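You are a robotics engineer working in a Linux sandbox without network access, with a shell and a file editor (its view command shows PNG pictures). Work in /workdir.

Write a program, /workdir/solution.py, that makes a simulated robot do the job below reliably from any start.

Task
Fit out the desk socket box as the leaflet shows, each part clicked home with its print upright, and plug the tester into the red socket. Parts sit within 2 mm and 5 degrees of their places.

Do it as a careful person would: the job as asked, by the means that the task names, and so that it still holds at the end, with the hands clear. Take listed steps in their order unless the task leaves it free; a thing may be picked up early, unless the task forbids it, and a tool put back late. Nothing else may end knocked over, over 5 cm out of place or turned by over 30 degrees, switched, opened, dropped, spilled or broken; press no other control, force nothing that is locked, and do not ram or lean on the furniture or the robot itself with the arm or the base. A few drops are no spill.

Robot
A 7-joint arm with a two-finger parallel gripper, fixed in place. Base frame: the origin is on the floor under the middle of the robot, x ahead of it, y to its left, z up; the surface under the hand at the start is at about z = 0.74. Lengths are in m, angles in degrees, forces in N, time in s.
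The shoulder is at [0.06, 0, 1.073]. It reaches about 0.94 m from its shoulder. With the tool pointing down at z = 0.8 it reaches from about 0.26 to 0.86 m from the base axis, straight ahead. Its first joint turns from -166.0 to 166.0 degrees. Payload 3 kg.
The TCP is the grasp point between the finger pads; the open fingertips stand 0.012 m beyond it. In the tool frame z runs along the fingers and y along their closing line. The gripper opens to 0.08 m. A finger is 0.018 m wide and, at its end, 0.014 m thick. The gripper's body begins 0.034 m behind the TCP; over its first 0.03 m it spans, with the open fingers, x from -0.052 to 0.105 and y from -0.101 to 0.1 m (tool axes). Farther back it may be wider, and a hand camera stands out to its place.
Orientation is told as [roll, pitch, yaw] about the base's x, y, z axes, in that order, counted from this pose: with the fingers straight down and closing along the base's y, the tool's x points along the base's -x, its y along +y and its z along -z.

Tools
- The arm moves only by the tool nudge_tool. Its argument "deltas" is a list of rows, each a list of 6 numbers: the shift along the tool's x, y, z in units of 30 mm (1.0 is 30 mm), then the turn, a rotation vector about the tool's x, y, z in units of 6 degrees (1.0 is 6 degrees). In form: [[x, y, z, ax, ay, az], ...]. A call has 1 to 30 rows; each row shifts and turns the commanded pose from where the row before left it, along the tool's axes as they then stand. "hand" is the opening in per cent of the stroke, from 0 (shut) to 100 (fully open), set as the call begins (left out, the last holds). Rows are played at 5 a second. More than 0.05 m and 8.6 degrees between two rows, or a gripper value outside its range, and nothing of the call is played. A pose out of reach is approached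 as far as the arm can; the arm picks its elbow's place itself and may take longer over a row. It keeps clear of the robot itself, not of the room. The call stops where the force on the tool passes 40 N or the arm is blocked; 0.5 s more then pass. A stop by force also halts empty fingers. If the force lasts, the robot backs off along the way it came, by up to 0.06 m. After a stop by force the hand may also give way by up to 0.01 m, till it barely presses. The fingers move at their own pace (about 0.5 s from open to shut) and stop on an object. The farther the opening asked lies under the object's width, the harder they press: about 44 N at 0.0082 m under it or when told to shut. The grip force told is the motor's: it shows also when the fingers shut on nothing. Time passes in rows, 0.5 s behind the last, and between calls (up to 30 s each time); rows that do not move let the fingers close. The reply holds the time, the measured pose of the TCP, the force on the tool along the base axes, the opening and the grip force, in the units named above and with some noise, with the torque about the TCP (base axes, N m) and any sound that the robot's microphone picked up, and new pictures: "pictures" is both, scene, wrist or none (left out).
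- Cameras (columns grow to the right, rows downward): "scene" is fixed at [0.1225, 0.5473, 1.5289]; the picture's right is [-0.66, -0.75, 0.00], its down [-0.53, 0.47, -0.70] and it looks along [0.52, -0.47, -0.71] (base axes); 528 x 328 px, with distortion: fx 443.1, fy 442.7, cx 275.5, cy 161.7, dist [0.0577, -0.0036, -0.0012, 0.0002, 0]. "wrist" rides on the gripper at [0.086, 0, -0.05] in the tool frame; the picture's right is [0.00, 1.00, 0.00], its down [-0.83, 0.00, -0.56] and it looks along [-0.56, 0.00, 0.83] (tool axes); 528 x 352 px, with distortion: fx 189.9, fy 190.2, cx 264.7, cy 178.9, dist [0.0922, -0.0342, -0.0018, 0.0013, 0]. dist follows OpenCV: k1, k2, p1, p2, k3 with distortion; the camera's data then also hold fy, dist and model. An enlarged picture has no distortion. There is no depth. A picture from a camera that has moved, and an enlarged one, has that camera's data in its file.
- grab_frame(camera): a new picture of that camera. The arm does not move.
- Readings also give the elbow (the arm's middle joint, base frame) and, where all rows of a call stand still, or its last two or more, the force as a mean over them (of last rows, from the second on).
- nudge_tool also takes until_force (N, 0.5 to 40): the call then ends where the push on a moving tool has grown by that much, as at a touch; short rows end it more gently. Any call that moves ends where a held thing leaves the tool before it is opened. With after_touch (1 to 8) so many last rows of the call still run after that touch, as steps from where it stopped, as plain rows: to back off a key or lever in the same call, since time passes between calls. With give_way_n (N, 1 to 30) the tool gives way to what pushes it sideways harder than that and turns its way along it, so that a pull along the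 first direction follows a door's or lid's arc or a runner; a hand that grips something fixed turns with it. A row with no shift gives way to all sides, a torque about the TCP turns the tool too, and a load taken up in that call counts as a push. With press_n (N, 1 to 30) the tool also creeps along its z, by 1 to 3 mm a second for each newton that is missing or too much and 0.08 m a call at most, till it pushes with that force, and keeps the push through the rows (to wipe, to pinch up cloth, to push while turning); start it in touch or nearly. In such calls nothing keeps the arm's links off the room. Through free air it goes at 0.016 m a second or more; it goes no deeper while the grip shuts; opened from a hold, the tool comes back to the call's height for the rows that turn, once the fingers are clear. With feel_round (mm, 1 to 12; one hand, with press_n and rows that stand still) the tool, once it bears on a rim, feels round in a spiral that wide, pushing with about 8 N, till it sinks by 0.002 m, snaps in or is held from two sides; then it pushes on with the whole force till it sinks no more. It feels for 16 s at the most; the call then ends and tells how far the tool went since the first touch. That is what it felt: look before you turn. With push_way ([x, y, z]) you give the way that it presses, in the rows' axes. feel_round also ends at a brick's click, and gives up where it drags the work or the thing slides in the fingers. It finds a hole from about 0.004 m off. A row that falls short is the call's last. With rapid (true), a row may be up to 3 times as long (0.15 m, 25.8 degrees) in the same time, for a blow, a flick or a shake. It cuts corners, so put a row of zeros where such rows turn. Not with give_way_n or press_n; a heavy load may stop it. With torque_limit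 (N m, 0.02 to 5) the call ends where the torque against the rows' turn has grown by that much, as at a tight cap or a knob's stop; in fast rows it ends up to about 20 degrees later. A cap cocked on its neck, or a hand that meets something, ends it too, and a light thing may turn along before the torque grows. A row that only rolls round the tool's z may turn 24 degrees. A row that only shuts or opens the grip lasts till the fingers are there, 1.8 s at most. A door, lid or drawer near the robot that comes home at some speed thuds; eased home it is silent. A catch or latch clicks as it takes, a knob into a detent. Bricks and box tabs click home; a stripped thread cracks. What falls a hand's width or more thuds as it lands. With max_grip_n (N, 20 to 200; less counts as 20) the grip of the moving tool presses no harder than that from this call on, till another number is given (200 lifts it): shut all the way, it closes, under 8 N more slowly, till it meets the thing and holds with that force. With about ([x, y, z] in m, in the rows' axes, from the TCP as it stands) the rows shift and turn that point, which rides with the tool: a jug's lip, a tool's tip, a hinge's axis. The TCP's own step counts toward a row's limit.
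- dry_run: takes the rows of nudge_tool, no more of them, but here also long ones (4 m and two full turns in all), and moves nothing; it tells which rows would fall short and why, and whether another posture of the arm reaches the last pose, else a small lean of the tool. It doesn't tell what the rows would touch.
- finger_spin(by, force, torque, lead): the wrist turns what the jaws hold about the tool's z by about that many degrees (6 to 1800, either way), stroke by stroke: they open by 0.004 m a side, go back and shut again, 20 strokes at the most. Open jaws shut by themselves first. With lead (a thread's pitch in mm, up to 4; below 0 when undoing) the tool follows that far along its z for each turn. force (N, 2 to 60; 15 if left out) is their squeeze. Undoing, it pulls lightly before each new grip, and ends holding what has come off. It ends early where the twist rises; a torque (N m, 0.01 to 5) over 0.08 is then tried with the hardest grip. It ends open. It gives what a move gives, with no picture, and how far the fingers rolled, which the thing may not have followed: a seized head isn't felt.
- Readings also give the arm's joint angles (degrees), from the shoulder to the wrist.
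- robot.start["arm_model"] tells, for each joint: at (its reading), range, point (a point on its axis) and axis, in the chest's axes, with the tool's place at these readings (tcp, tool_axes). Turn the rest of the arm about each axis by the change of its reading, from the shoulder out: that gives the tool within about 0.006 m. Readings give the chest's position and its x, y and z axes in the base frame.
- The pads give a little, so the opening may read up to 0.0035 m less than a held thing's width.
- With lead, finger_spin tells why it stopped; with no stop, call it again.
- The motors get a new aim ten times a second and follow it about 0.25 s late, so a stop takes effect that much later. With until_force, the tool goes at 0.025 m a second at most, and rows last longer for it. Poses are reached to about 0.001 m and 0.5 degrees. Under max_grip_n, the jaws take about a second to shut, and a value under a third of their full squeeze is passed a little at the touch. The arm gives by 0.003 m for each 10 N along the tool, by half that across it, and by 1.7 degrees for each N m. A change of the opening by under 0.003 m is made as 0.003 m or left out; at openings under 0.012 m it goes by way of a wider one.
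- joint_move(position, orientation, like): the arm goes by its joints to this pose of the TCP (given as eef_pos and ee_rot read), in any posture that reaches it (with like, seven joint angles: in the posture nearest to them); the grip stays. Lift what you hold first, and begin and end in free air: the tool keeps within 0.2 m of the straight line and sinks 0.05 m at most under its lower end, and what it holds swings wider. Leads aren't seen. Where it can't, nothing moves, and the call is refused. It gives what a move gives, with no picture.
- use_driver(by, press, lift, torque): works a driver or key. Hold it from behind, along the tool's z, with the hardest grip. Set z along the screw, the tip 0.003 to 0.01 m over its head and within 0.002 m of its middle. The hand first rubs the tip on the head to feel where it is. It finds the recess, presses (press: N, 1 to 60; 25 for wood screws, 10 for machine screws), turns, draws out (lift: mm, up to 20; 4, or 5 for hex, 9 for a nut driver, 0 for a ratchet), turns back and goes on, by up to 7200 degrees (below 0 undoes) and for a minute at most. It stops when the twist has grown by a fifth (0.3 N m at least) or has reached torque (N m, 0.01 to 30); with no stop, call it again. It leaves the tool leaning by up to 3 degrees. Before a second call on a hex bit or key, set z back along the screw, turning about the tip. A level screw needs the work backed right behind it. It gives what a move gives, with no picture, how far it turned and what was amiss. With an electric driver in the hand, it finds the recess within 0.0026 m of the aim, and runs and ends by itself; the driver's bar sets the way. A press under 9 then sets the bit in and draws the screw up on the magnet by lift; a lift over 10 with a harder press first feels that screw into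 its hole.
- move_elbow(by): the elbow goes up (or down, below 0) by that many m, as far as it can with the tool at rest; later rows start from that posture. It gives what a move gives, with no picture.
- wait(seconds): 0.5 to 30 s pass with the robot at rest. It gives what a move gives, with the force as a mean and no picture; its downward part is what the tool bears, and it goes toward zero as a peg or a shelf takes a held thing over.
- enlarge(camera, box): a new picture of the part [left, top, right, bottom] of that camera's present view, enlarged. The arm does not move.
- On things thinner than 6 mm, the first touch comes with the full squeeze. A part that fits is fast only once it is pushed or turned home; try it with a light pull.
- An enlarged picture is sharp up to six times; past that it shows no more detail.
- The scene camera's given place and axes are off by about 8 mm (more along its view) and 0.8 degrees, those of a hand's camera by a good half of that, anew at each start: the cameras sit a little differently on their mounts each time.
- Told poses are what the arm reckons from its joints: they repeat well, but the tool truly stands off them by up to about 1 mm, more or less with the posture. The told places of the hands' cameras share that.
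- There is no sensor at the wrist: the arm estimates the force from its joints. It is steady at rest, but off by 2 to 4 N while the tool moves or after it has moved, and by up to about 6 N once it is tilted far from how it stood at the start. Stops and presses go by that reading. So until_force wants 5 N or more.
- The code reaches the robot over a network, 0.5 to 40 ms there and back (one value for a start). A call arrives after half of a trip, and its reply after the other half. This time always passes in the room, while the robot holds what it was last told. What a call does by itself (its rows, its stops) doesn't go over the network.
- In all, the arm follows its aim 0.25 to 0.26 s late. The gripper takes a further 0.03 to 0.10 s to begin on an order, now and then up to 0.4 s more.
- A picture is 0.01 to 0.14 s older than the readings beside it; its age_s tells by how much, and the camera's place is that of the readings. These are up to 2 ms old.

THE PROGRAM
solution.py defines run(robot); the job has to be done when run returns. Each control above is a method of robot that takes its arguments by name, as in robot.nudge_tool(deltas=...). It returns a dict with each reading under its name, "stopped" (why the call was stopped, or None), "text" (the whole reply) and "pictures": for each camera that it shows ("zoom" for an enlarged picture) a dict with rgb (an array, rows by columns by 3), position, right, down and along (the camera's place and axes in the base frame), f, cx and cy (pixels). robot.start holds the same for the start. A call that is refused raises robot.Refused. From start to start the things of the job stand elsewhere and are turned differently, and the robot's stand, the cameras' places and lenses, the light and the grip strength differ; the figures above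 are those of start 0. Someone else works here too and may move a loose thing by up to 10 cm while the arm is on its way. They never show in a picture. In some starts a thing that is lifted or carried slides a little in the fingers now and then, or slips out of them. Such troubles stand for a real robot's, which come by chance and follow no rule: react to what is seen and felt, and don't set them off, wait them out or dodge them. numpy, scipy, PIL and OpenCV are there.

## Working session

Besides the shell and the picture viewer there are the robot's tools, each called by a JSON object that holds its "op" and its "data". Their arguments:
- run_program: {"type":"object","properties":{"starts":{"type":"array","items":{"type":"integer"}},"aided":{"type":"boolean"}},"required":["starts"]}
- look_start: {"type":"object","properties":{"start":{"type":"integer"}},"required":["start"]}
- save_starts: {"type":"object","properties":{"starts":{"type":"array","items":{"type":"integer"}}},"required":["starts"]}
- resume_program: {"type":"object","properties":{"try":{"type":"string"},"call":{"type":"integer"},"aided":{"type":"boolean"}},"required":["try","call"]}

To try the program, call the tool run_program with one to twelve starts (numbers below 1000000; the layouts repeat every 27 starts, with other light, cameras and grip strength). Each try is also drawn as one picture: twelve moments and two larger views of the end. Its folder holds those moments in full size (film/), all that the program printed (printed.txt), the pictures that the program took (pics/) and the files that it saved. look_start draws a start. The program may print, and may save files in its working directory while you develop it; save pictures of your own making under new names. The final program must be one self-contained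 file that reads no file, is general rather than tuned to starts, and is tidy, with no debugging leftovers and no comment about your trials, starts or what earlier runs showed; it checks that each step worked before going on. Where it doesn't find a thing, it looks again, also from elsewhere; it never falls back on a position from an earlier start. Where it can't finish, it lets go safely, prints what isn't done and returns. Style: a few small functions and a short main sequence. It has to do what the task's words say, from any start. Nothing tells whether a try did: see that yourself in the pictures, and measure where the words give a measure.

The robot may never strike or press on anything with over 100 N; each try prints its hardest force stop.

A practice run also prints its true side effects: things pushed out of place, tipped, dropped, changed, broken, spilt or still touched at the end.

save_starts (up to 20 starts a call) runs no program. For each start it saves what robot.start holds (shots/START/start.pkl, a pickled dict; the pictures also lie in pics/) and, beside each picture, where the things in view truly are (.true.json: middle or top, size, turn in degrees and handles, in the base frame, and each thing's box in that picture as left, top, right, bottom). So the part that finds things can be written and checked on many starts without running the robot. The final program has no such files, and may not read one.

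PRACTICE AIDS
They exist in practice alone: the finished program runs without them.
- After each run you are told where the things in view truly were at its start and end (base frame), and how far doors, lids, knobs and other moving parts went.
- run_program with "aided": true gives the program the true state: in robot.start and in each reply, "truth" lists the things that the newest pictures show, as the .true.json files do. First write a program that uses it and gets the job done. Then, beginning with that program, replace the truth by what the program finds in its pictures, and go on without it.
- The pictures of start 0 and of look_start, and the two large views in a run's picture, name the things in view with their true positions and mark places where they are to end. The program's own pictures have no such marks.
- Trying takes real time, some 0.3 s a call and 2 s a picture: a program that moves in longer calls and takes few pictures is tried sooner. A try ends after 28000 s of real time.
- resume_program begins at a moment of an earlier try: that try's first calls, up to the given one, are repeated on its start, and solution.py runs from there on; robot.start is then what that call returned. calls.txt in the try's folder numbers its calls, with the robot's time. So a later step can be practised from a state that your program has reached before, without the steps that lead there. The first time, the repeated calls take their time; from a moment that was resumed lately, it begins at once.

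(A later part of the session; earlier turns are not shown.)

```bash
cd /workdir && ls && cat build.sh && cat src/10_geom.py src/20_arm.py src/30_eye.py src/exp.py
```

```text
__pycache__
build.sh
dumplog.py
m1.py
m2.py
m3.py
meas.py
mont.py
pics
runs
shots
solution.py
src
start0
t_ik.py
tmp
#!/bin/bash
cd /workdir; cat src/[0-9][0-9]_*.py "$@" > solution.py; python3 -m py_compile solution.py && wc -l solution.py
"""Fit out the desk socket box: five modules, two jacks, the bezel, then the tester.

Every thing is found by fitting its model to wrist-camera pictures. Parts that lie on their side
are stood up on the wooden block and taken again from above. A pose is a 4 x 4 matrix in the base
frame, lengths are in m and angles in degrees unless a name says otherwise.
"""
import itertools

import cv2
import numpy as np
from scipy.spatial import ConvexHull
from scipy.spatial.transform import Rotation

MM = 0.001
X, Y, Z = np.eye(3)
DESK_GUESS = 0.74


class Setback(Exception):
    """A step did not work, and has to be looked at anew."""


# ---------------------------------------------------------------- poses

def pose(rotation=np.eye(3), place=(0, 0, 0)):
    rotation, place = np.asarray(rotation, float), np.asarray(place, float)
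    T = np.zeros(np.broadcast_shapes(rotation.shape[:-2], place.shape[:-1]) + (4, 4))
    T[..., :3, :3], T[..., :3, 3], T[..., 3, 3] = rotation, place, 1
    return T


def shift(place):
    return pose(place=place)


def spin(vector):
    """Rotation matrices of rotation vectors in radians."""
    vector = np.asarray(vector, float)
    return Rotation.from_rotvec(vector.reshape(-1, 3)).as_matrix().reshape(vector.shape + (3,))


def turn(axis, angle):
    return pose(spin(np.radians(angle)[..., None] * axis))


def inverse(T):
    R = np.swapaxes(T[..., :3, :3], -1, -2)
    return pose(R, -(R @ T[..., :3, 3:])[..., 0])


def carry(T, points):
    return points @ np.swapaxes(T[..., :3, :3], -1, -2) + T[..., None, :3, 3]


def moved(T, step):
    """T shifted by step[:3] and turned about its own origin by step[3:] (radians), in outer axes."""
    return pose(spin(step[..., 3:]) @ T[..., :3, :3], T[..., :3, 3] + step[..., :3])


def step_between(A, B):
    return np.r_[B[:3, 3] - A[:3, 3], Rotation.from_matrix(B[:3, :3] @ A[:3, :3].T).as_rotvec()]


def gap(A, B):
    """Distance and angle between two poses."""
    step = step_between(A, B)
    return np.linalg.norm(step[:3]), np.degrees(np.linalg.norm(step[3:]))


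def raised(T, height):
    return shift(height * Z) @ T


def unit(v):
    return v / (np.linalg.norm(v, axis=-1, keepdims=True) + 1e-12)


def bearing(v):
    return np.degrees(np.arctan2(v[..., 1], v[..., 0]))


def grid(*axes):
    return np.stack(np.meshgrid(*axes, indexing='ij'), -1).reshape(-1, len(axes)).astype(float)


SIGNS = grid([-1, 1], [-1, 1], [-1, 1])
QUARTER_TURNS = pose(Rotation.create_group('O').as_matrix().round())
POINTING_DOWN = pose(np.diag([-1.0, 1.0, -1.0]))


def hand_turn(yaw, tilt=0.0):
    """The tool's attitude. A positive tilt lifts the camera's side of the hand."""
    return turn(Z, yaw) @ turn(Y, tilt) @ POINTING_DOWN


# ---------------------------------------------------------------- the arm

def told_pose(reply):
    rotation = Rotation.from_euler('xyz', reply['ee_rot'], degrees=True).as_matrix()
    return pose(rotation, reply['eef_pos']) @ POINTING_DOWN


def angle_about(axis, start, end):
    return np.arctan2(np.cross(start, end) @ axis, (start * end).sum(-1) - (start @ axis) * (end @ axis))


def two_turns(outer, inner, start, end, branch):
    """Angles about two square axes that take start to end; NaN where there are none."""
    a, b = end @ outer, start @ inner
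    rest = (start * start).sum(-1) - a * a - b * b
    c = branch * np.sqrt(np.where(rest > 0, rest, np.nan))
    middle = a[:, None] * outer + b[:, None] * inner + c[:, None] * np.cross(outer, inner)
    return angle_about(outer, middle, end), angle_about(inner, start, middle)


class Kinematics:
    """The arm's joints, from the model that comes with the start."""

    def __init__(self, start):
        model, chest = start['arm_model'], pose(np.array(start['chest axes']).T, start['chest position'])
        self.zero = np.array(model['at'])
        self.low, self.high = np.array(model['range']).T
        self.points = carry(chest, np.array(model['point']))
        self.axes = unit(np.array(model['axis']) @ chest[:3, :3].T)
        self.home = told_pose(start)
        self.shoulder, self.wrist = self.points[1], self.points[5]

    def joint(self, i, radians):
        K = np.cross(np.eye(3), self.axes[i])
        R = np.eye(3) + np.sin(radians)[:, None, None] * K + (1 - np.cos(radians))[:, None, None] * (K @ K)
        return pose(R, self.points[i] - R @ self.points[i])

    def forward(self, postures):
        """The tool's poses, and the centres of balls that cover the wrist and forearm."""
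        T = np.eye(4)
        for i, angles in enumerate(np.radians(postures - self.zero).T):
            T = T @ self.joint(i, angles)
            if i == 4:
                balls = [(0, 0), (0, 0.08), (0.09, 0.07), (0.18, 0.04), (0.27, 0)]
                forearm = carry(T, np.array([self.wrist - a * self.axes[4] + b * self.axes[5] for a, b in balls]))
        T = T @ self.home
        return T, np.concatenate([forearm, carry(T, np.outer([-0.18, -0.24], Z))], 1)

    def postures(self, T):
        """Joint angles that reach T, one row for each of many angles of the last joint."""
        last, wrist_branch, shoulder_branch = grid(np.arange(self.low[6], self.high[6], 3), [-1, 1], [-1, 1]).T
        q7 = np.radians(last - self.zero[6])
        chain = T @ inverse(self.home) @ self.joint(6, -q7)
        shoulder = carry(inverse(chain), self.shoulder[None])[:, 0] - self.wrist
        axis = self.axes[3]
        upper, fore = self.shoulder - self.points[3], self.wrist - self.points[3]
        cosine = (upper @ upper + fore @ fore - (shoulder ** 2).sum(1)) / (2 * np.sqrt(upper @ upper * (fore @ fore)))
        stretched = np.radians(self.zero[3]) - (angle_about(axis, -upper, fore) % (2 * np.pi))
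        q4 = np.pi - np.arccos(np.where(abs(cosine) < 1, cosine, np.nan)) + stretched - np.radians(self.zero[3])
        bent = carry(self.joint(3, -q4), self.shoulder[None])[:, 0] - self.wrist
        q5, q6 = two_turns(self.axes[4], self.axes[5], shoulder, bent, wrist_branch)
        R = (chain @ self.joint(5, -q6) @ self.joint(4, -q5) @ self.joint(3, -q4))[:, :3, :3]
        q1, q2 = two_turns(self.axes[0], self.axes[1], np.tile(self.axes[2], (len(R), 1)), R @ self.axes[2],
                           shoulder_branch)
        R = (self.joint(1, -q2) @ self.joint(0, -q1))[:, :3, :3] @ R
        q3 = angle_about(self.axes[2], self.axes[3], R @ self.axes[3])
        middle = (self.low + self.high) / 2
        q = (np.degrees(np.c_[q1, q2, q3, q4, q5, q6, q7]) + self.zero - middle + 180) % 360 - 180 + middle
        return q[((q > self.low + 5) & (q < self.high - 5)).all(1)]

    def solve(self, T, near=None):
        """The easiest posture for T and its strain, or None. With near, one that is close to that."""
        q = self.postures(T)
        if not len(q):
            return None, np.inf
        slack = np.minimum(q - self.low, self.high - q)
        strain = ((np.maximum(25 - slack, 0) / 15) ** 2).sum(1) + (q[:, 2] / 45) ** 2 + (q[:, 4] / 110) ** 4
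        strain += (np.maximum(42 - q[:, 3], 0) / 10) ** 2 + (np.maximum(12 - q[:, 5], 0) / 15) ** 2
        best = np.argmin(strain if near is None else strain + (((q - near) / 15) ** 2).sum(1))
        return q[best], strain[best]


class Arm:
    """The robot's motions. aim is the commanded pose, tool the measured one."""

    def __init__(self, robot):
        self.robot = robot
        self.kinematics = Kinematics(robot.start)
        self.sounds = []
        self.read(robot.start)
        self.aim = self.tool

    def read(self, reply):
        self.tool, self.posture = told_pose(reply), np.array(reply['joint angles'])
        self.force, self.width = np.array(reply['force']), reply['grip_width']
        self.stopped = reply['stopped']
        if reply.get('heard'):
            self.sounds.append(str(reply['heard']))
        if self.stopped:
            self.aim = self.tool

    def glide(self, target, pace=0.03, **options):
        """A straight move at pace m a row. False if something stopped it."""
        distance, angle = gap(self.aim, target)
        count = int(max(distance / pace, angle / 7)) + 1
        step = step_between(self.aim, target) / count
        for first in range(0, count, 30):
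            rows = []
            for _ in range(min(30, count - first)):
                R = self.aim[:3, :3]
                rows.append(np.r_[step[:3] @ R / 0.03, np.degrees(step[3:] @ R) / 6].tolist())
                self.aim = moved(self.aim, step)
            self.read(self.robot.nudge_tool(deltas=rows, **options))
            if self.stopped:
                return False
        return True

    def swing(self, target, posture):
        """A move by the joints."""
        angles = Rotation.from_matrix((target @ POINTING_DOWN)[:3, :3]).as_euler('xyz', degrees=True)
        reply = self.robot.joint_move(position=target[:3, 3].tolist(), orientation=angles.tolist(),
                                      like=posture.tolist())
        self.aim = target
        self.read(reply)

    def grip(self, width):
        self.read(self.robot.nudge_tool(deltas=[[0] * 6], hand=float(np.clip(width / 0.08, 0, 1)) * 100))


# ---------------------------------------------------------------- pictures

def camera_pose(picture):
    axes = np.c_[picture['right'], picture['down'], picture['along']]
    return pose(Rotation.from_matrix(axes).as_matrix(), picture['position'])


def sample(image, uv):
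    """The image's values at pixel places uv (any shape, 2)."""
    flat = np.resize(np.clip(uv, -1, 1e4).astype(np.float32), (uv.size // 2048 + 1, 1024, 2))
    values = cv2.remap(image, flat, None, cv2.INTER_LINEAR, borderMode=cv2.BORDER_REPLICATE)
    return values.reshape((-1,) + image.shape[2:])[:uv.size // 2].reshape(uv.shape[:-1] + image.shape[2:])


class View:
    """One enlarged picture of the wrist camera, with the hand as it then stood."""

    def __init__(self, eye, picture):
        self.eye, self.tool, self.width = eye, eye.arm.tool, eye.arm.width
        self.told = camera_pose(picture)
        self.f, self.centre = picture['f'], np.array([picture['cx'], picture['cy']])
        self.image = cv2.GaussianBlur(picture['rgb'].astype(np.float32), (0, 0), 0.6)
        self.size = np.array(self.image.shape[1::-1])

    @property
    def camera(self):
        return self.told @ self.eye.correction

    def pixels(self, points):
        """Where points of the camera's own frame are seen."""
        return points[..., :2] / np.maximum(points[..., 2:], 0.005) * self.f + self.centre

    def project(self, points):
        return self.pixels(carry(inverse(self.camera), points))

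    def on_plane(self, uv, height):
        camera = self.camera
        rays = np.c_[(uv - self.centre) / self.f, np.ones(len(uv))] @ camera[:3, :3].T
        return camera[:3, 3] + rays * (height - camera[2, 3]) / np.minimum(rays[:, 2:], -0.05)


class Eye:
    """The wrist camera. correction is how it truly sits, as seen from its told place."""

    def __init__(self, robot, arm):
        self.robot, self.arm = robot, arm
        self.lens = robot.start['pictures']['wrist']
        self.mount = inverse(arm.tool) @ camera_pose(self.lens)
        self.correction = np.eye(4)

    def enlarge(self, box):
        reply = self.robot.enlarge(camera='wrist', box=[int(v) for v in box])
        return View(self, reply['pictures']['zoom'])

    def tool_pose(self, attitude, point, distance, above_centre=0.0):
        """The tool's pose from which the point is seen, so many degrees above the picture's centre."""
        camera = attitude @ self.mount
        ray = (camera @ turn(X, above_centre))[..., :3, 2]
        return shift(point - distance * ray - camera[..., :3, 3]) @ attitude


import pickle
def run(robot):
    arm = Arm(robot); eye = Eye(robot, arm); K = arm.kinematics
    c = robot.start['pictures']['scene']; h = c['position'] + c['along'] * (0.74 - c['position'][2]) / c['along'][2]
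    az0 = bearing(h - K.shoulder); log = []
    for da in (-26, 0, 26):
        az = az0 + da
        P = K.shoulder * [1,1,0] + 0.62 * turn(Z, az)[:3, 0] + 0.74 * Z
        T = eye.tool_pose(hand_turn(az, 8), P, 0.46, 14)
        q, s = K.solve(T); print(T[:3,3], q, s)
        arm.swing(T, q)
        r = robot.enlarge(camera='wrist', box=[80, 0, 448, 245])
        log.append(dict(tag='survey', pic=r['pictures']['zoom'], tool=arm.tool, w=arm.width, truth=r.get('truth')))
        if da == 0:
            for box in ([0,0,528,352],[144,192,384,352]):
                r = robot.enlarge(camera='wrist', box=box)
                log.append(dict(tag='wide', pic=r['pictures']['zoom'], tool=arm.tool, w=arm.width, truth=r.get('truth')))
    pickle.dump(log, open('log.pkl', 'wb'))
```

```bash
cd /workdir && cat meas.py && cat dumplog.py mont.py && ls runs runs/008_start0 shots/0 && cat shots/0/pics/*scene*.true.json | head -80
```

```text
# measurement by parametric edge bundle fit (dev only)
import numpy as np, pickle, cv2
from scipy.spatial.transform import Rotation as Rot
from scipy.optimize import least_squares
from scipy import ndimage as ndi
np.set_printoptions(precision=3,suppress=True,linewidth=200)
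def tw(v):
    T=np.eye(4); T[:3,:3]=Rot.from_rotvec(v[3:]).as_matrix(); T[:3,3]=v[:3]; return T
def told(pic):
    T=np.eye(4); R=np.c_[pic['right'],pic['down'],pic['along']]; U,_,V=np.linalg.svd(R); T[:3,:3]=U@V; T[:3,3]=pic['position']; return T
def proj(pic,C,P):
    q=(P-C[:3,3])@C[:3,:3]; return q[...,:2]/q[...,2:]*pic['f']+[pic['cx'],pic['cy']]
def back(pic,C,uv,z):
    d=C[:3,:3]@np.r_[(np.array(uv)-[pic['cx'],pic['cy']])/pic['f'],1]; return C[:3,3]+d*(z-C[2,3])/d[2]
def samp(img,uv):
    return cv2.remap(img,uv[...,0].astype(np.float32),uv[...,1].astype(np.float32),cv2.INTER_LINEAR,borderMode=cv2.BORDER_REPLICATE)
def search(pic,uv,n,r):
    img=cv2.GaussianBlur(pic['rgb'].astype(np.float32),(0,0),0.6)
    s=np.arange(-r-1,r+1.01,0.5); t=np.c_[-n[:,1],n[:,0]]
    pr=sum(samp(img,uv[:,None]+s[None,:,None]*n[:,None]+k*t[:,None]) for k in(-2,-1,0,1,2))/5
    g=np.linalg.norm(pr[:,2:]-pr[:,:-2],axis=2); s=s[1:-1]
    pk=(g[:,1:-1]>=g[:,2:])&(g[:,1:-1]>g[:,:-2])
    sc=pk*g[:,1:-1]*np.exp(-0.5*(s[1:-1]/(0.7*r))**2)
    i=sc.argmax(1)+1; a=np.arange(len(uv)); y0,y1,y2=g[a,i-1],g[a,i],g[a,i+1]
    d=s[i]+0.25*(y0-y2)/np.minimum(y0-2*y1+y2,-1e-6)
    return d,(y1>3)&(sc.max(1)>0)
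def rect(x0,x1,y0,y1,z):
    c=[(x0,y0,z),(x1,y0,z),(x1,y1,z),(x0,y1,z)]; return [(c[i],c[(i+1)%4]) for i in range(4)]
def bundle(pics,fun,x0,prior,radii,draw=None,N=14):
    """fun(x,i)->(camera 4x4, segments (E,2,3) world)"""
    x=np.array(x0,float); x0=x.copy(); fr=np.linspace(0.12,0.88,N)[None,:,None]
    def pts(x,i):
        C,S=fun(x,i); S=np.array(S); P=S[:,None,0]*(1-fr)+S[:,None,1]*fr
        uv=proj(pics[i],C,P); t=uv[:,-1]-uv[:,0]; t/=np.linalg.norm(t,axis=1)[:,None]+1e-9
        return uv.reshape(-1,2),np.repeat(np.c_[-t[:,1],t[:,0]],N,0)
    for r in radii:
        obs=[]
        for i,p in enumerate(pics):
            uv,n=pts(x,i); d,ok=search(p,np.clip(uv,-1e3,1e3),n,max(1.5,r*p['f']/400))
            h,w=p['rgb'].shape[:2]; ok&=(uv[:,0]>4)&(uv[:,0]<w-5)&(uv[:,1]>4)&(uv[:,1]<h-5)
            obs.append((uv+d[:,None]*n,n,ok))
        def res(x,split=False):
            out=[((pts(x,i)[0]-o[0])*o[1]).sum(1)[o[2]] for i,o in enumerate(obs)]
            return out if split else np.r_[np.concatenate(out),(x-x0)/prior]
        x=least_squares(res,x,loss='cauchy',f_scale=max(0.4,r/5),x_scale=1e-3,max_nfev=15).x
    print('median px',[round(float(np.median(np.abs(o))),2) for o in res(x,True)])
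    if draw:
        ims=[]
        for i,p in enumerate(pics):
            im=np.ascontiguousarray(p['rgb'][...,::-1]); C,S=fun(x,i)
            for a,b in proj(p,C,np.array(S)): cv2.line(im,tuple(np.int32(a*16)),tuple(np.int32(b*16)),(255,0,255),1,cv2.LINE_AA,4)
            ims.append(im)
        while len(ims)%3: ims.append(ims[0]*0)
        cv2.imwrite(draw,np.vstack([np.hstack(ims[k:k+3]) for k in range(0,len(ims),3)]))
    return x
import pickle,cv2,numpy as np,sys
L=pickle.load(open(sys.argv[1],'rb')); out=sys.argv[2]; cols=int(sys.argv[3]); sc=float(sys.argv[4])
sel=eval(sys.argv[5]) if len(sys.argv)>5 else range(len(L))
ims=[]
for i in sel:
    if i>=len(L): continue
    l=L[i]; im=np.zeros((352,528,3),np.uint8); r=l['pic']['rgb'][:352,:528,::-1]; im[:r.shape[0],:r.shape[1]]=r
    im=cv2.resize(im,None,fx=sc,fy=sc,interpolation=cv2.INTER_AREA if sc<1 else cv2.INTER_CUBIC)
    cv2.putText(im,f"{i} {l['tag']}",(3,14),0,0.5,(255,255,0),1); ims.append(im)
while len(ims)%cols: ims.append(ims[0]*0)
cv2.imwrite(out,np.vstack([np.hstack(ims[k:k+cols]) for k in range(0,len(ims),cols)]))
import sys, cv2, numpy as np
def mont(files, out, cols=2, scale=1.0):
    ims=[cv2.imread(f) for f in files]
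    h=max(i.shape[0] for i in ims); w=max(i.shape[1] for i in ims)
    rows=(len(ims)+cols-1)//cols
    M=np.zeros((rows*h,cols*w,3),np.uint8)
    for k,i in enumerate(ims):
        M[(k//cols)*h:(k//cols)*h+i.shape[0],(k%cols)*w:(k%cols)*w+i.shape[1]]=i
    if scale!=1: M=cv2.resize(M,None,fx=scale,fy=scale,interpolation=cv2.INTER_CUBIC if scale>1 else cv2.INTER_AREA)
    cv2.imwrite(out,M)
if __name__=='__main__':
    mont(sys.argv[4:],sys.argv[1],int(sys.argv[2]),float(sys.argv[3]))
runs:
002_start0
003_start0
005_start0
006_start0
007_start0
008_start0
008_start1
008_start10
008_start11
008_start2
008_start3
008_start4
008_start5
008_start6
008_start7
008_start8
008_start9

runs/008_start0:
calls.txt
film
film.png
log.pkl
pics
printed.txt
solution.py

shots/0:
pics
start.pkl
{"time_s": 0.0, "things": [{"name": "white socket module", "centre": [0.642, 0.388, 0.761], "size": [0.045, 0.045, 0.042], "yaw": 168.0, "tilt": 0, "foot_top_z": [0.74, 0.782], "box": [152, 238, 184, 274]}, {"name": "red socket module", "centre": [0.472, 0.25, 0.761], "size": [0.045, 0.045, 0.042], "yaw": 83.0, "tilt": 0, "foot_top_z": [0.74, 0.782], "box": [258, 251, 290, 290]}, {"name": "switch module", "centre": [0.74, 0.266, 0.751], "size": [0.022, 0.045, 0.044], "yaw": 31.0, "tilt": 90, "foot_top_z": [0.74, 0.762], "box": [178, 188, 205, 213]}, {"name": "charger module", "centre": [0.578, 0.148, 0.751], "size": [0.022, 0.045, 0.042], "yaw": 102.0, "tilt": 90, "foot_top_z": [0.74, 0.762], "box": [263, 201, 290, 228]}, {"name": "data module", "centre": [0.836, 0.106, 0.761], "size": [0.045, 0.045, 0.042], "yaw": -99.0, "tilt": 0, "foot_top_z": [0.74, 0.782], "box": [210, 130, 234, 158]}, {"name": "yellow network jack", "centre": [0.548, -0.067, 0.747], "size": [0.015, 0.017, 0.031], "yaw": 144.0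, "tilt": 90, "foot_top_z": [0.74, 0.755], "box": [345, 169, 355, 182]}, {"name": "blue network jack", "centre": [0.488, 0.111, 0.747], "size": [0.015, 0.017, 0.031], "yaw": -164.0, "tilt": 90, "foot_top_z": [0.74, 0.755], "box": [308, 224, 324, 239]}, {"name": "socket box bezel", "centre": [0.844, 0.3, 0.746], "size": [0.244, 0.058, 0.012], "yaw": 92.0, "tilt": 0, "foot_top_z": [0.74, 0.752], "box": [103, 152, 204, 220]}, {"name": "socket tester", "centre": [0.731, -0.123, 0.757], "size": [0.038, 0.034, 0.055], "yaw": -131.0, "tilt": 90, "foot_top_z": [0.74, 0.774], "box": [306, 120, 322, 137]}]}
```

```bash
cd /workdir && for s in 0 1 2 3; do python3 dumplog.py runs/008_start$s/log.pkl tmp/s$s.png 3 1 "[4,1,0]"; done; python3 mont.py tmp/m.png 1 1 tmp/s0.png tmp/s1.png tmp/s2.png tmp/s3.png; cat runs/008_start9/printed.txt | tail -20
```

```text
  1.        ] 0.03322418747425629
[-0.34831527  0.44152881  1.12772995] [125.48994017  12.95195657   8.20236939  91.89960045  -1.70190148
  83.27122313   1.        ] 0.03322418748083147
Traceback (most recent call last):
  File "solution.py", line 296, in run
    arm.swing(T, q)
    ~~~~~~~~~^^^^^^
  File "solution.py", line 216, in swing
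    reply = self.robot.joint_move(position=target[:3, 3].tolist(), orientation=angles.tolist(),
Refused: it found no way there; nothing moved
```

View /workdir/tmp/m.png

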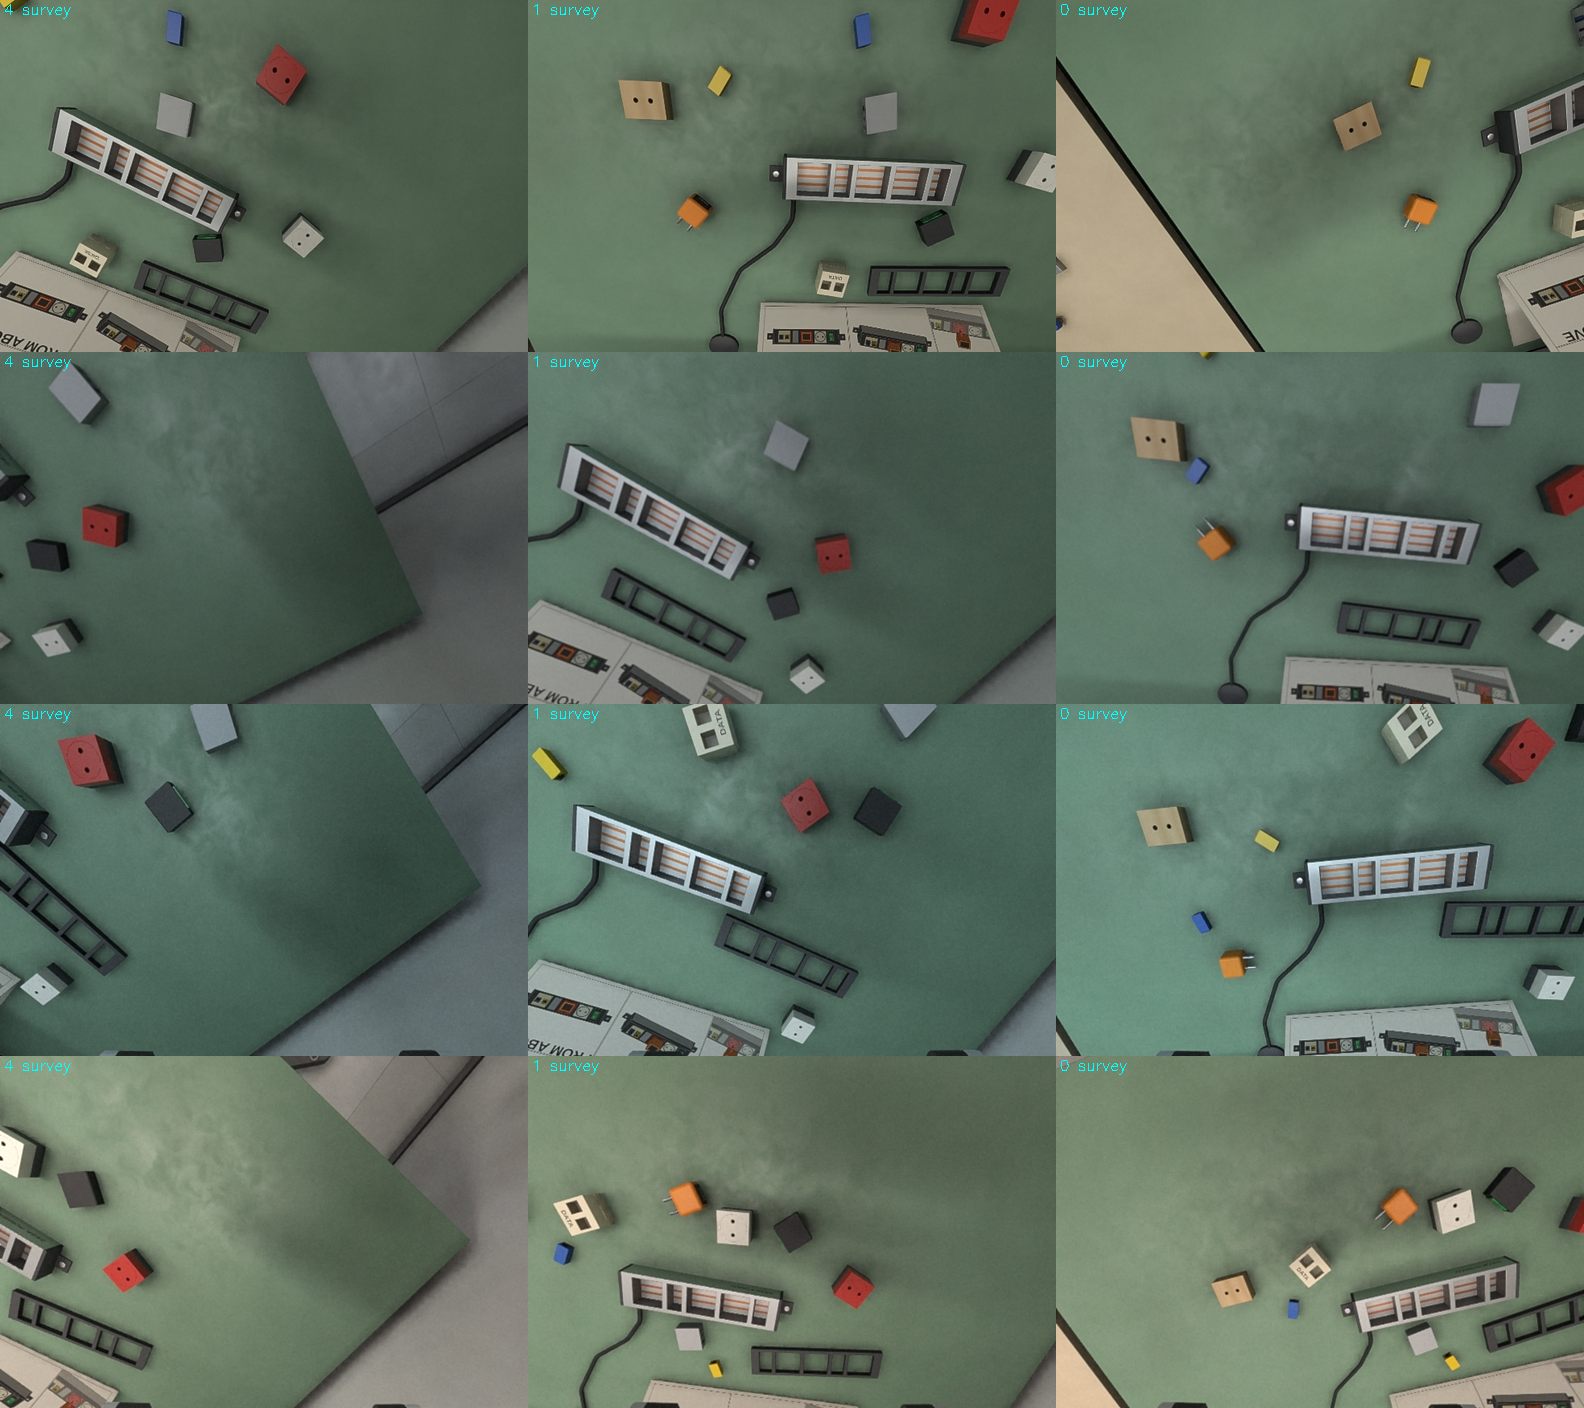

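View /workdir/start0/pics/000_scene.png

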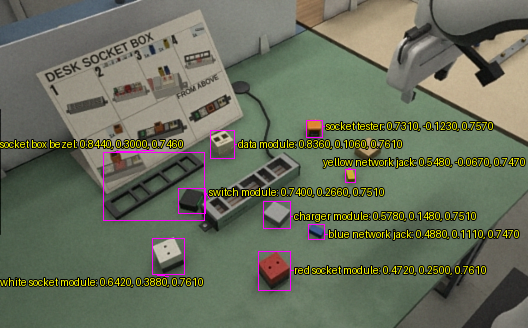

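```bash
cd /workdir && python3 - <<'E'
import json,glob,numpy as np,pickle
for s in range(20):
    th={}
    for f in glob.glob(f'shots/{s}/pics/*.true.json')+glob.glob(f'shots/{s+27}/pics/*.true.json')[:0]:
        for t in json.load(open(f))['things']: th[t['name']]=t
    try:
        for l in pickle.load(open(f'runs/008_start{s}/log.pkl','rb')):
            for t in (l['truth'] or []): th.setdefault(t['name'],t)
    except Exception as e: pass
    b=th.get('socket box bezel'); out=f'{s:2d} n={len(th)}'
    if b:
        c=np.array(b['centre'])-[0.06,0,0]; az=np.degrees(np.arctan2(c[1],c[0])); out+=f" bezel r={np.hypot(c[0],c[1]):.3f} az={az:.0f} rel={(b['yaw']-az)%180:.0f} tilt={b['tilt']}"
    for n,t in th.items():
        if 'leaf' in n or 'sheet' in n: out+=' '+str(t)
    print(out)
E
ls runs/007_start0; tail -30 runs/007_start0/printed.txt | cut -c1-400; cat runs/007_start0/solution.py | tail -70
```

```text
 0 n=9 bezel r=0.839 az=21 rel=71 tilt=0
 1 n=9 bezel r=0.794 az=16 rel=71 tilt=0
 2 n=9 bezel r=0.741 az=20 rel=65 tilt=0
 3 n=9 bezel r=0.847 az=59 rel=85 tilt=0
 4 n=9 bezel r=0.849 az=73 rel=86 tilt=0
 5 n=9 bezel r=0.709 az=57 rel=11 tilt=0
 6 n=9 bezel r=0.618 az=104 rel=92 tilt=0
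 7 n=9 bezel r=0.726 az=18 rel=76 tilt=0
 8 n=9 bezel r=0.430 az=13 rel=134 tilt=0
 9 n=9 bezel r=0.711 az=107 rel=155 tilt=0
10 n=9 bezel r=0.784 az=63 rel=75 tilt=0
11 n=9 bezel r=0.847 az=73 rel=74 tilt=0
12 n=9 bezel r=0.781 az=28 rel=86 tilt=0
13 n=9 bezel r=0.777 az=13 rel=94 tilt=0
14 n=9 bezel r=0.867 az=55 rel=80 tilt=0
15 n=9 bezel r=0.796 az=32 rel=57 tilt=0
16 n=9 bezel r=0.774 az=17 rel=89 tilt=0
17 n=9 bezel r=0.840 az=66 rel=87 tilt=0
18 n=9 bezel r=0.766 az=55 rel=102 tilt=0
19 n=9 bezel r=0.813 az=62 rel=62 tilt=0
calls.txt
film
film.png
log.pkl
pics
printed.txt
solution.py
grip_width: 0.0445
finger_force: 44.3
joint angles: [15.4, 36.5, -1.9, 110.0, 1.7, 33.6, -77.3]
elbow: [0.3059, 0.065, 1.2781]
joints allow a turn about the tool's z of: [230.0, -160.0]
chest position: [-0.0008, -0.0001, 1.0729]
chest axes: [[1.0, 0.0, 0.0007], [0.0, 1.0, 0.0001], [-0.0007, -0.0001, 1.0]]
heard: snap
grip {'stopped': None, 'time_s': 30.8, 'eef_pos': [0.665, 0.1458, 0.797], 'ee_rot': [-0.1, 0.2, 89.9], 'force': [-0.4, -1.8, 0.0], 'mean force': [-0.11, -1.76, 0.21], 'moment': [0.15, 0.0, 0.0], 'grip_width': 0.0595, 'finger_force': 0.1, "joints allow a turn about the tool's z of": [230.0, -160.0]}
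go err [ -0.4  -1.2 -12.8] [-0.  -0.1  0. ] t 31.7 q [15.1, 30.7, -1.7, 111.3, 1.1, 38.0, -77.1] F [0.0, -0.9, -0.2]
grip {'stopped': None, 'time_s': 32.6, 'eef_pos': [0.6649, 0.1447, 0.8445], 'ee_rot': [-0.1, 0.2, 89.9], 'force': [-1.4, -1.1, 0.1], 'mean force': [-1.39, -1.1, 0.19], 'moment': [0.05, -0.12, -0.13], 'grip_width': 0.0695, 'finger_force': 0.1, "joints allow a turn about the tool's z of": [230.0, -160.0]}
jump err [-0.22  0.27  0.  ] [-0.06  0.28  0.18] t 36.1 q [4.7, 21.8, -1.9, 122.9, 55.3, 59.4, 41.1] F [0.2, 0.1, -0.8]
   planned [2.700e+00 2.190e+01 1.000e-01 1.227e+02 5.420e+01 5.930e+01 4.180e+01]
go err [-0.73  0.42  2.49] [-0.17  0.32 -0.15] t 37.2 q [0.4, 35.0, 0.9, 118.0, 57.5, 54.8, 32.6] F [-4.7, 0.3, 7.6]
STOP stopped in row 1: the force on the tool passed its limit at 49 N (the readings are from after the stop); the commanded pose is now the measured one
go err [  4.98 -19.93  22.4 ] [-0.06  2.47  0.39] t 38.1 q [0.2, 34.7, 1.6, 119.0, 59.4, 52.6, 30.3] F [-3.6, -2.2, 4.7]
STOP stopped in row 1: the force on the tool passed its limit at 61 N (the readings are from after the stop); the commanded pose is now the measured one
go err [  5.88 -19.63  22.3 ] [0.27 3.28 1.08] t 38.9 q [0.2, 34.4, 1.8, 119.5, 60.4, 51.4, 29.7] F [-6.6, -4.1, 5.1]
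grip {'stopped': None, 'time_s': 40.4, 'eef_pos': [0.5875, 0.1151, 0.7786], 'ee_rot': [3.1, 44.1, -76.8], 'force': [-0.9, -0.5, -2.5], 'mean force': [-3.1, -1.88, 2.18], 'moment': [0.03, 0.04, -0.19], 'grip_width': 0.0, 'finger_force': 33.6, "joints allow a turn about the tool's z of": [90.0, -310.0], 'stops so far': '2, the hardest at 61 N'}
go err [-0.5 -0.5  0. ] [ 0.11 -0.05  0.13] t 41.5 q [0.9, 19.1, 0.0, 123.3, 53.3, 59.3, 41.6] F [0.4, -0.3, -1.6]
jump err [-0.3 -0.2  0.2] [-0.1   0.14 -0.06] t 46.6 q [-32.5, 29.9, 2.8, 111.4, 39.4, 70.0, -144.3] F [1.4, 0.7, -0.4]
   planned [-3.000e+01  2.990e+01  1.000e-01  1.112e+02  4.050e+01  7.070e+01
 -1.448e+02]
go err [-0.2  0.3 -0.5] [ 0.1  -0.21 -0.01] t 47.6 q [-30.8, 36.6, 1.5, 109.6, 41.1, 66.4, -147.4] F [0.6, -1.6, 0.8]
go err [ 1.1 -0.2  0.2] [ 0.1  -0.28 -0.08] t 48.3 q [-30.7, 36.6, 1.4, 109.3, 40.9, 66.5, -147.2] F [0.6, 0.1, -0.4]
go err [-0.3 -0.2 -0.2] [-0.3   0.07 -0.03] t 49.8 q [-31.1, 37.8, 1.7, 109.2, 41.4, 66.0, -148.3] F [-0.1, -0.6, 0.0]
{'stopped': None, 'time_s': 49.8, 'eef_pos': [0.5738, -0.1709, 0.7968], 'ee_rot': [-0.1, -45.3, 90.1], 'force': [-0.1, -0.6, 0.0], 'moment': [-0.06, 0.26, 0.05], 'grip_width': 0.0, 'finger_force': 33.4, "joints allow a turn about the tool's z of": [280.0, -120.0], 'stops so far': '2, the hardest at 61 N'}
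grip {'stopped': None, 'time_s': 51.0, 'eef_pos': [0.5738, -0.1709, 0.7972], 'ee_rot': [-0.6, -44.9, 90.5], 'force': [0.8, 0.0, -1.2], 'mean force': [0.49, 0.03, -0.59], 'moment': [0.03, 0.31, 0.06], 'grip_width': 0.0698, 'finger_force': 0.0, "joints allow a turn about the tool's z of": [280.0, -120.0], 'stops so far': '2, the hardest at 61 N'}
go err [-0.7   0.51 -0.71] [-0.2  -0.28  0.12] t 51.6 q [-32.3, 36.3, 0.8, 107.7, 39.9, 69.0, -147.5] F [0.9, -1.5, 0.0]
go err [-0.1 -0.4  0.1] [0.1  0.07 0.07] t 52.6 q [-32.6, 29.4, 0.7, 109.1, 38.6, 73.4, -144.1] F [0.4, 0.2, -1.8]
    def fk(s, q):
        n = len(q); R = np.tile(np.eye(3), (n, 1, 1)); t = np.zeros((n, 3)); P = []; A = []
        for j in range(7):
            P.append(R @ s.pt[j] + t); A.append(R @ s.ax[j])
            R = R @ rodrigues(s.ax[j], q[:, j] - s.at[j]); t = P[-1] - R @ s.pt[j]
        return R @ s.p0 + t, R @ s.R0, np.stack(P, 1), np.stack(A, 1)
    def ik(s, p, R, q0=None, iters=60):
        p = np.atleast_2d(p); R = R.reshape(-1, 3, 3); n = len(p)
        az = np.arctan2(p[:, 1] - s.pt[0, 1], p[:, 0] - s.pt[0, 0])
        if q0 is None:
            yaw = np.arctan2(-R[:, 0, 1], R[:, 1, 1])
            q = np.tile(np.radians([0, 30, 0, 100, 0, 60, 0.]), (n, 1)); q[:, 0] = az
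            mid = (s.lo[6] + s.hi[6]) / 2
            q[:, 6] = (az - yaw - mid + np.pi) % (2 * np.pi) - np.pi + mid
        else: q = np.broadcast_to(np.radians(q0), (n, 7)).copy()
        m = np.radians(6)
        for i in range(iters):
            pp, RR, P, A = s.fk(q)
            e = np.c_[p - pp, 0.3 * Rot.from_matrix(R @ RR.transpose(0, 2, 1)).as_rotvec()]
            J = np.concatenate([np.cross(A, pp[:, None] - P), 0.3 * A], 2).transpose(0, 2, 1)
            g = np.zeros((n, 7)); g[:, 2] = -0.2 * q[:, 2] * (i < iters - 10)
            lam = 1e-5 + 0.05 * (e ** 2).sum(1)
            dq = g + (J.transpose(0, 2, 1) @ np.linalg.solve(J @ J.transpose(0, 2, 1) + lam[:, None, None] * np.eye(6), (e - (J @ g[..., None])[..., 0])[..., None]))[..., 0]
            dq *= np.minimum(1, 0.3 / (np.abs(dq).max(1) + 1e-9))[:, None]
            lo = s.lo + m; lo[3] = np.radians(30)
            q = np.clip(q + dq, lo, s.hi - m)
        return np.degrees(q), np.linalg.norm(e, axis=1)
def goto(A, K, p, R):
    q, e = K.ik(p, R)
    if e[0] > 1e-3: print('no ik', p, e); return False
    try: A.jump(p, R, like=[float(v) for v in q[0]])
    except A.robot.Refused as ex: print('refused', ex); return False
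    print('   planned', np.round(q[0], 1)); return True
def short(r): return {k:v for k,v in r.items() if k in ('stopped','eef_pos','ee_rot','force','moment','grip_width','finger_force','time_s') or k not in ('text','truth','pictures','joint angles','elbow','chest position','chest axes')}
def run(robot):
    A = Arm(robot); K = Kin(robot.start)
    def grip(w, **kw):
        r = A.take(robot.nudge_tool(deltas=[[0]*6], hand=w/0.08*100, **kw)); print('grip', short(r))
    def fine(p, R, n=3):
        for i in range(n): A.go(p, R)
    def snap(tag, P=None, rad=0.045): A.zoom(A.p+A.R[:,2]*0.015 if P is None else P, rad, tag)
    def up(d): A.go(A.p+[0,0,d])
    c = np.array([0.4709,0.2508,0.782+0.0025]); R = hand(83)
    goto(A, K, c+[0,0,0.06], R); snap('open', A.p, 0.04)
    fine(c+[0,0,0.03], R, 5)
    print('zero rows'); 
    for i in range(3): print(short(A.take(robot.nudge_tool(deltas=[[0]*6]))))
    print('small steps')
    for i in range(5): print(short(A.take(robot.nudge_tool(deltas=[[0.0002/0.03,0,0,0,0,0.1/6]]))))
    fine(c, R, 2); grip(0); snap('held')
    up(0.08); snap('held')
    b = np.array([0.6643,0.1456,0.780+0.042+0.0025]); R = hand(90)
    A.go(b+[0,0,0.04], R); fine(b+[0,0,0.006], R, 3); snap('hover', rad=0.06)
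    for k in range(9):
        r = A.go(A.p+[0,0,-0.005], R, step=0.0025, until_force=35); print(short(r))
        if r['stopped']: break
    print(r['text'])
    snap('in'); grip(0.06); up(0.06); snap('after', b-[0,0,0.03], 0.06)
    # charger via block
    grip(0.07)
    zdir = -Rz(102)[:,0]; c = np.array([0.577,0.1483,0.740])
    R = hand(102+180, 45); p = c+zdir*0.015+[0,0,0.0175]
    goto(A, K, p+[0,0,0.12], R); A.go(p-R[:,2]*0.03, R); fine(p, R, 2); snap('tilt'); grip(0); up(0.12); snap('tilt held')
    blk = np.array([0.5741,-0.1645,0.765]); R = hand(90, -45)
    p = blk+[0,0,0.021+0.015]+Rz(90)[:,0]*-0.0062
    goto(A, K, p+[0,0,0.06], R); fine(p+[0,0,0.005], R, 2); snap('over block')
    r = A.go(p-[0,0,0.004], R, step=0.002, until_force=6); print(short(r))
    robot.enlarge(camera='scene', box=[310,90,430,190])
    grip(0.07); A.go(A.p-R[:,2]*0.03); up(0.06); snap('on block', blk+[0,0,0.02])
    pickle.dump(A.log, open('log.pkl', 'wb'))
```

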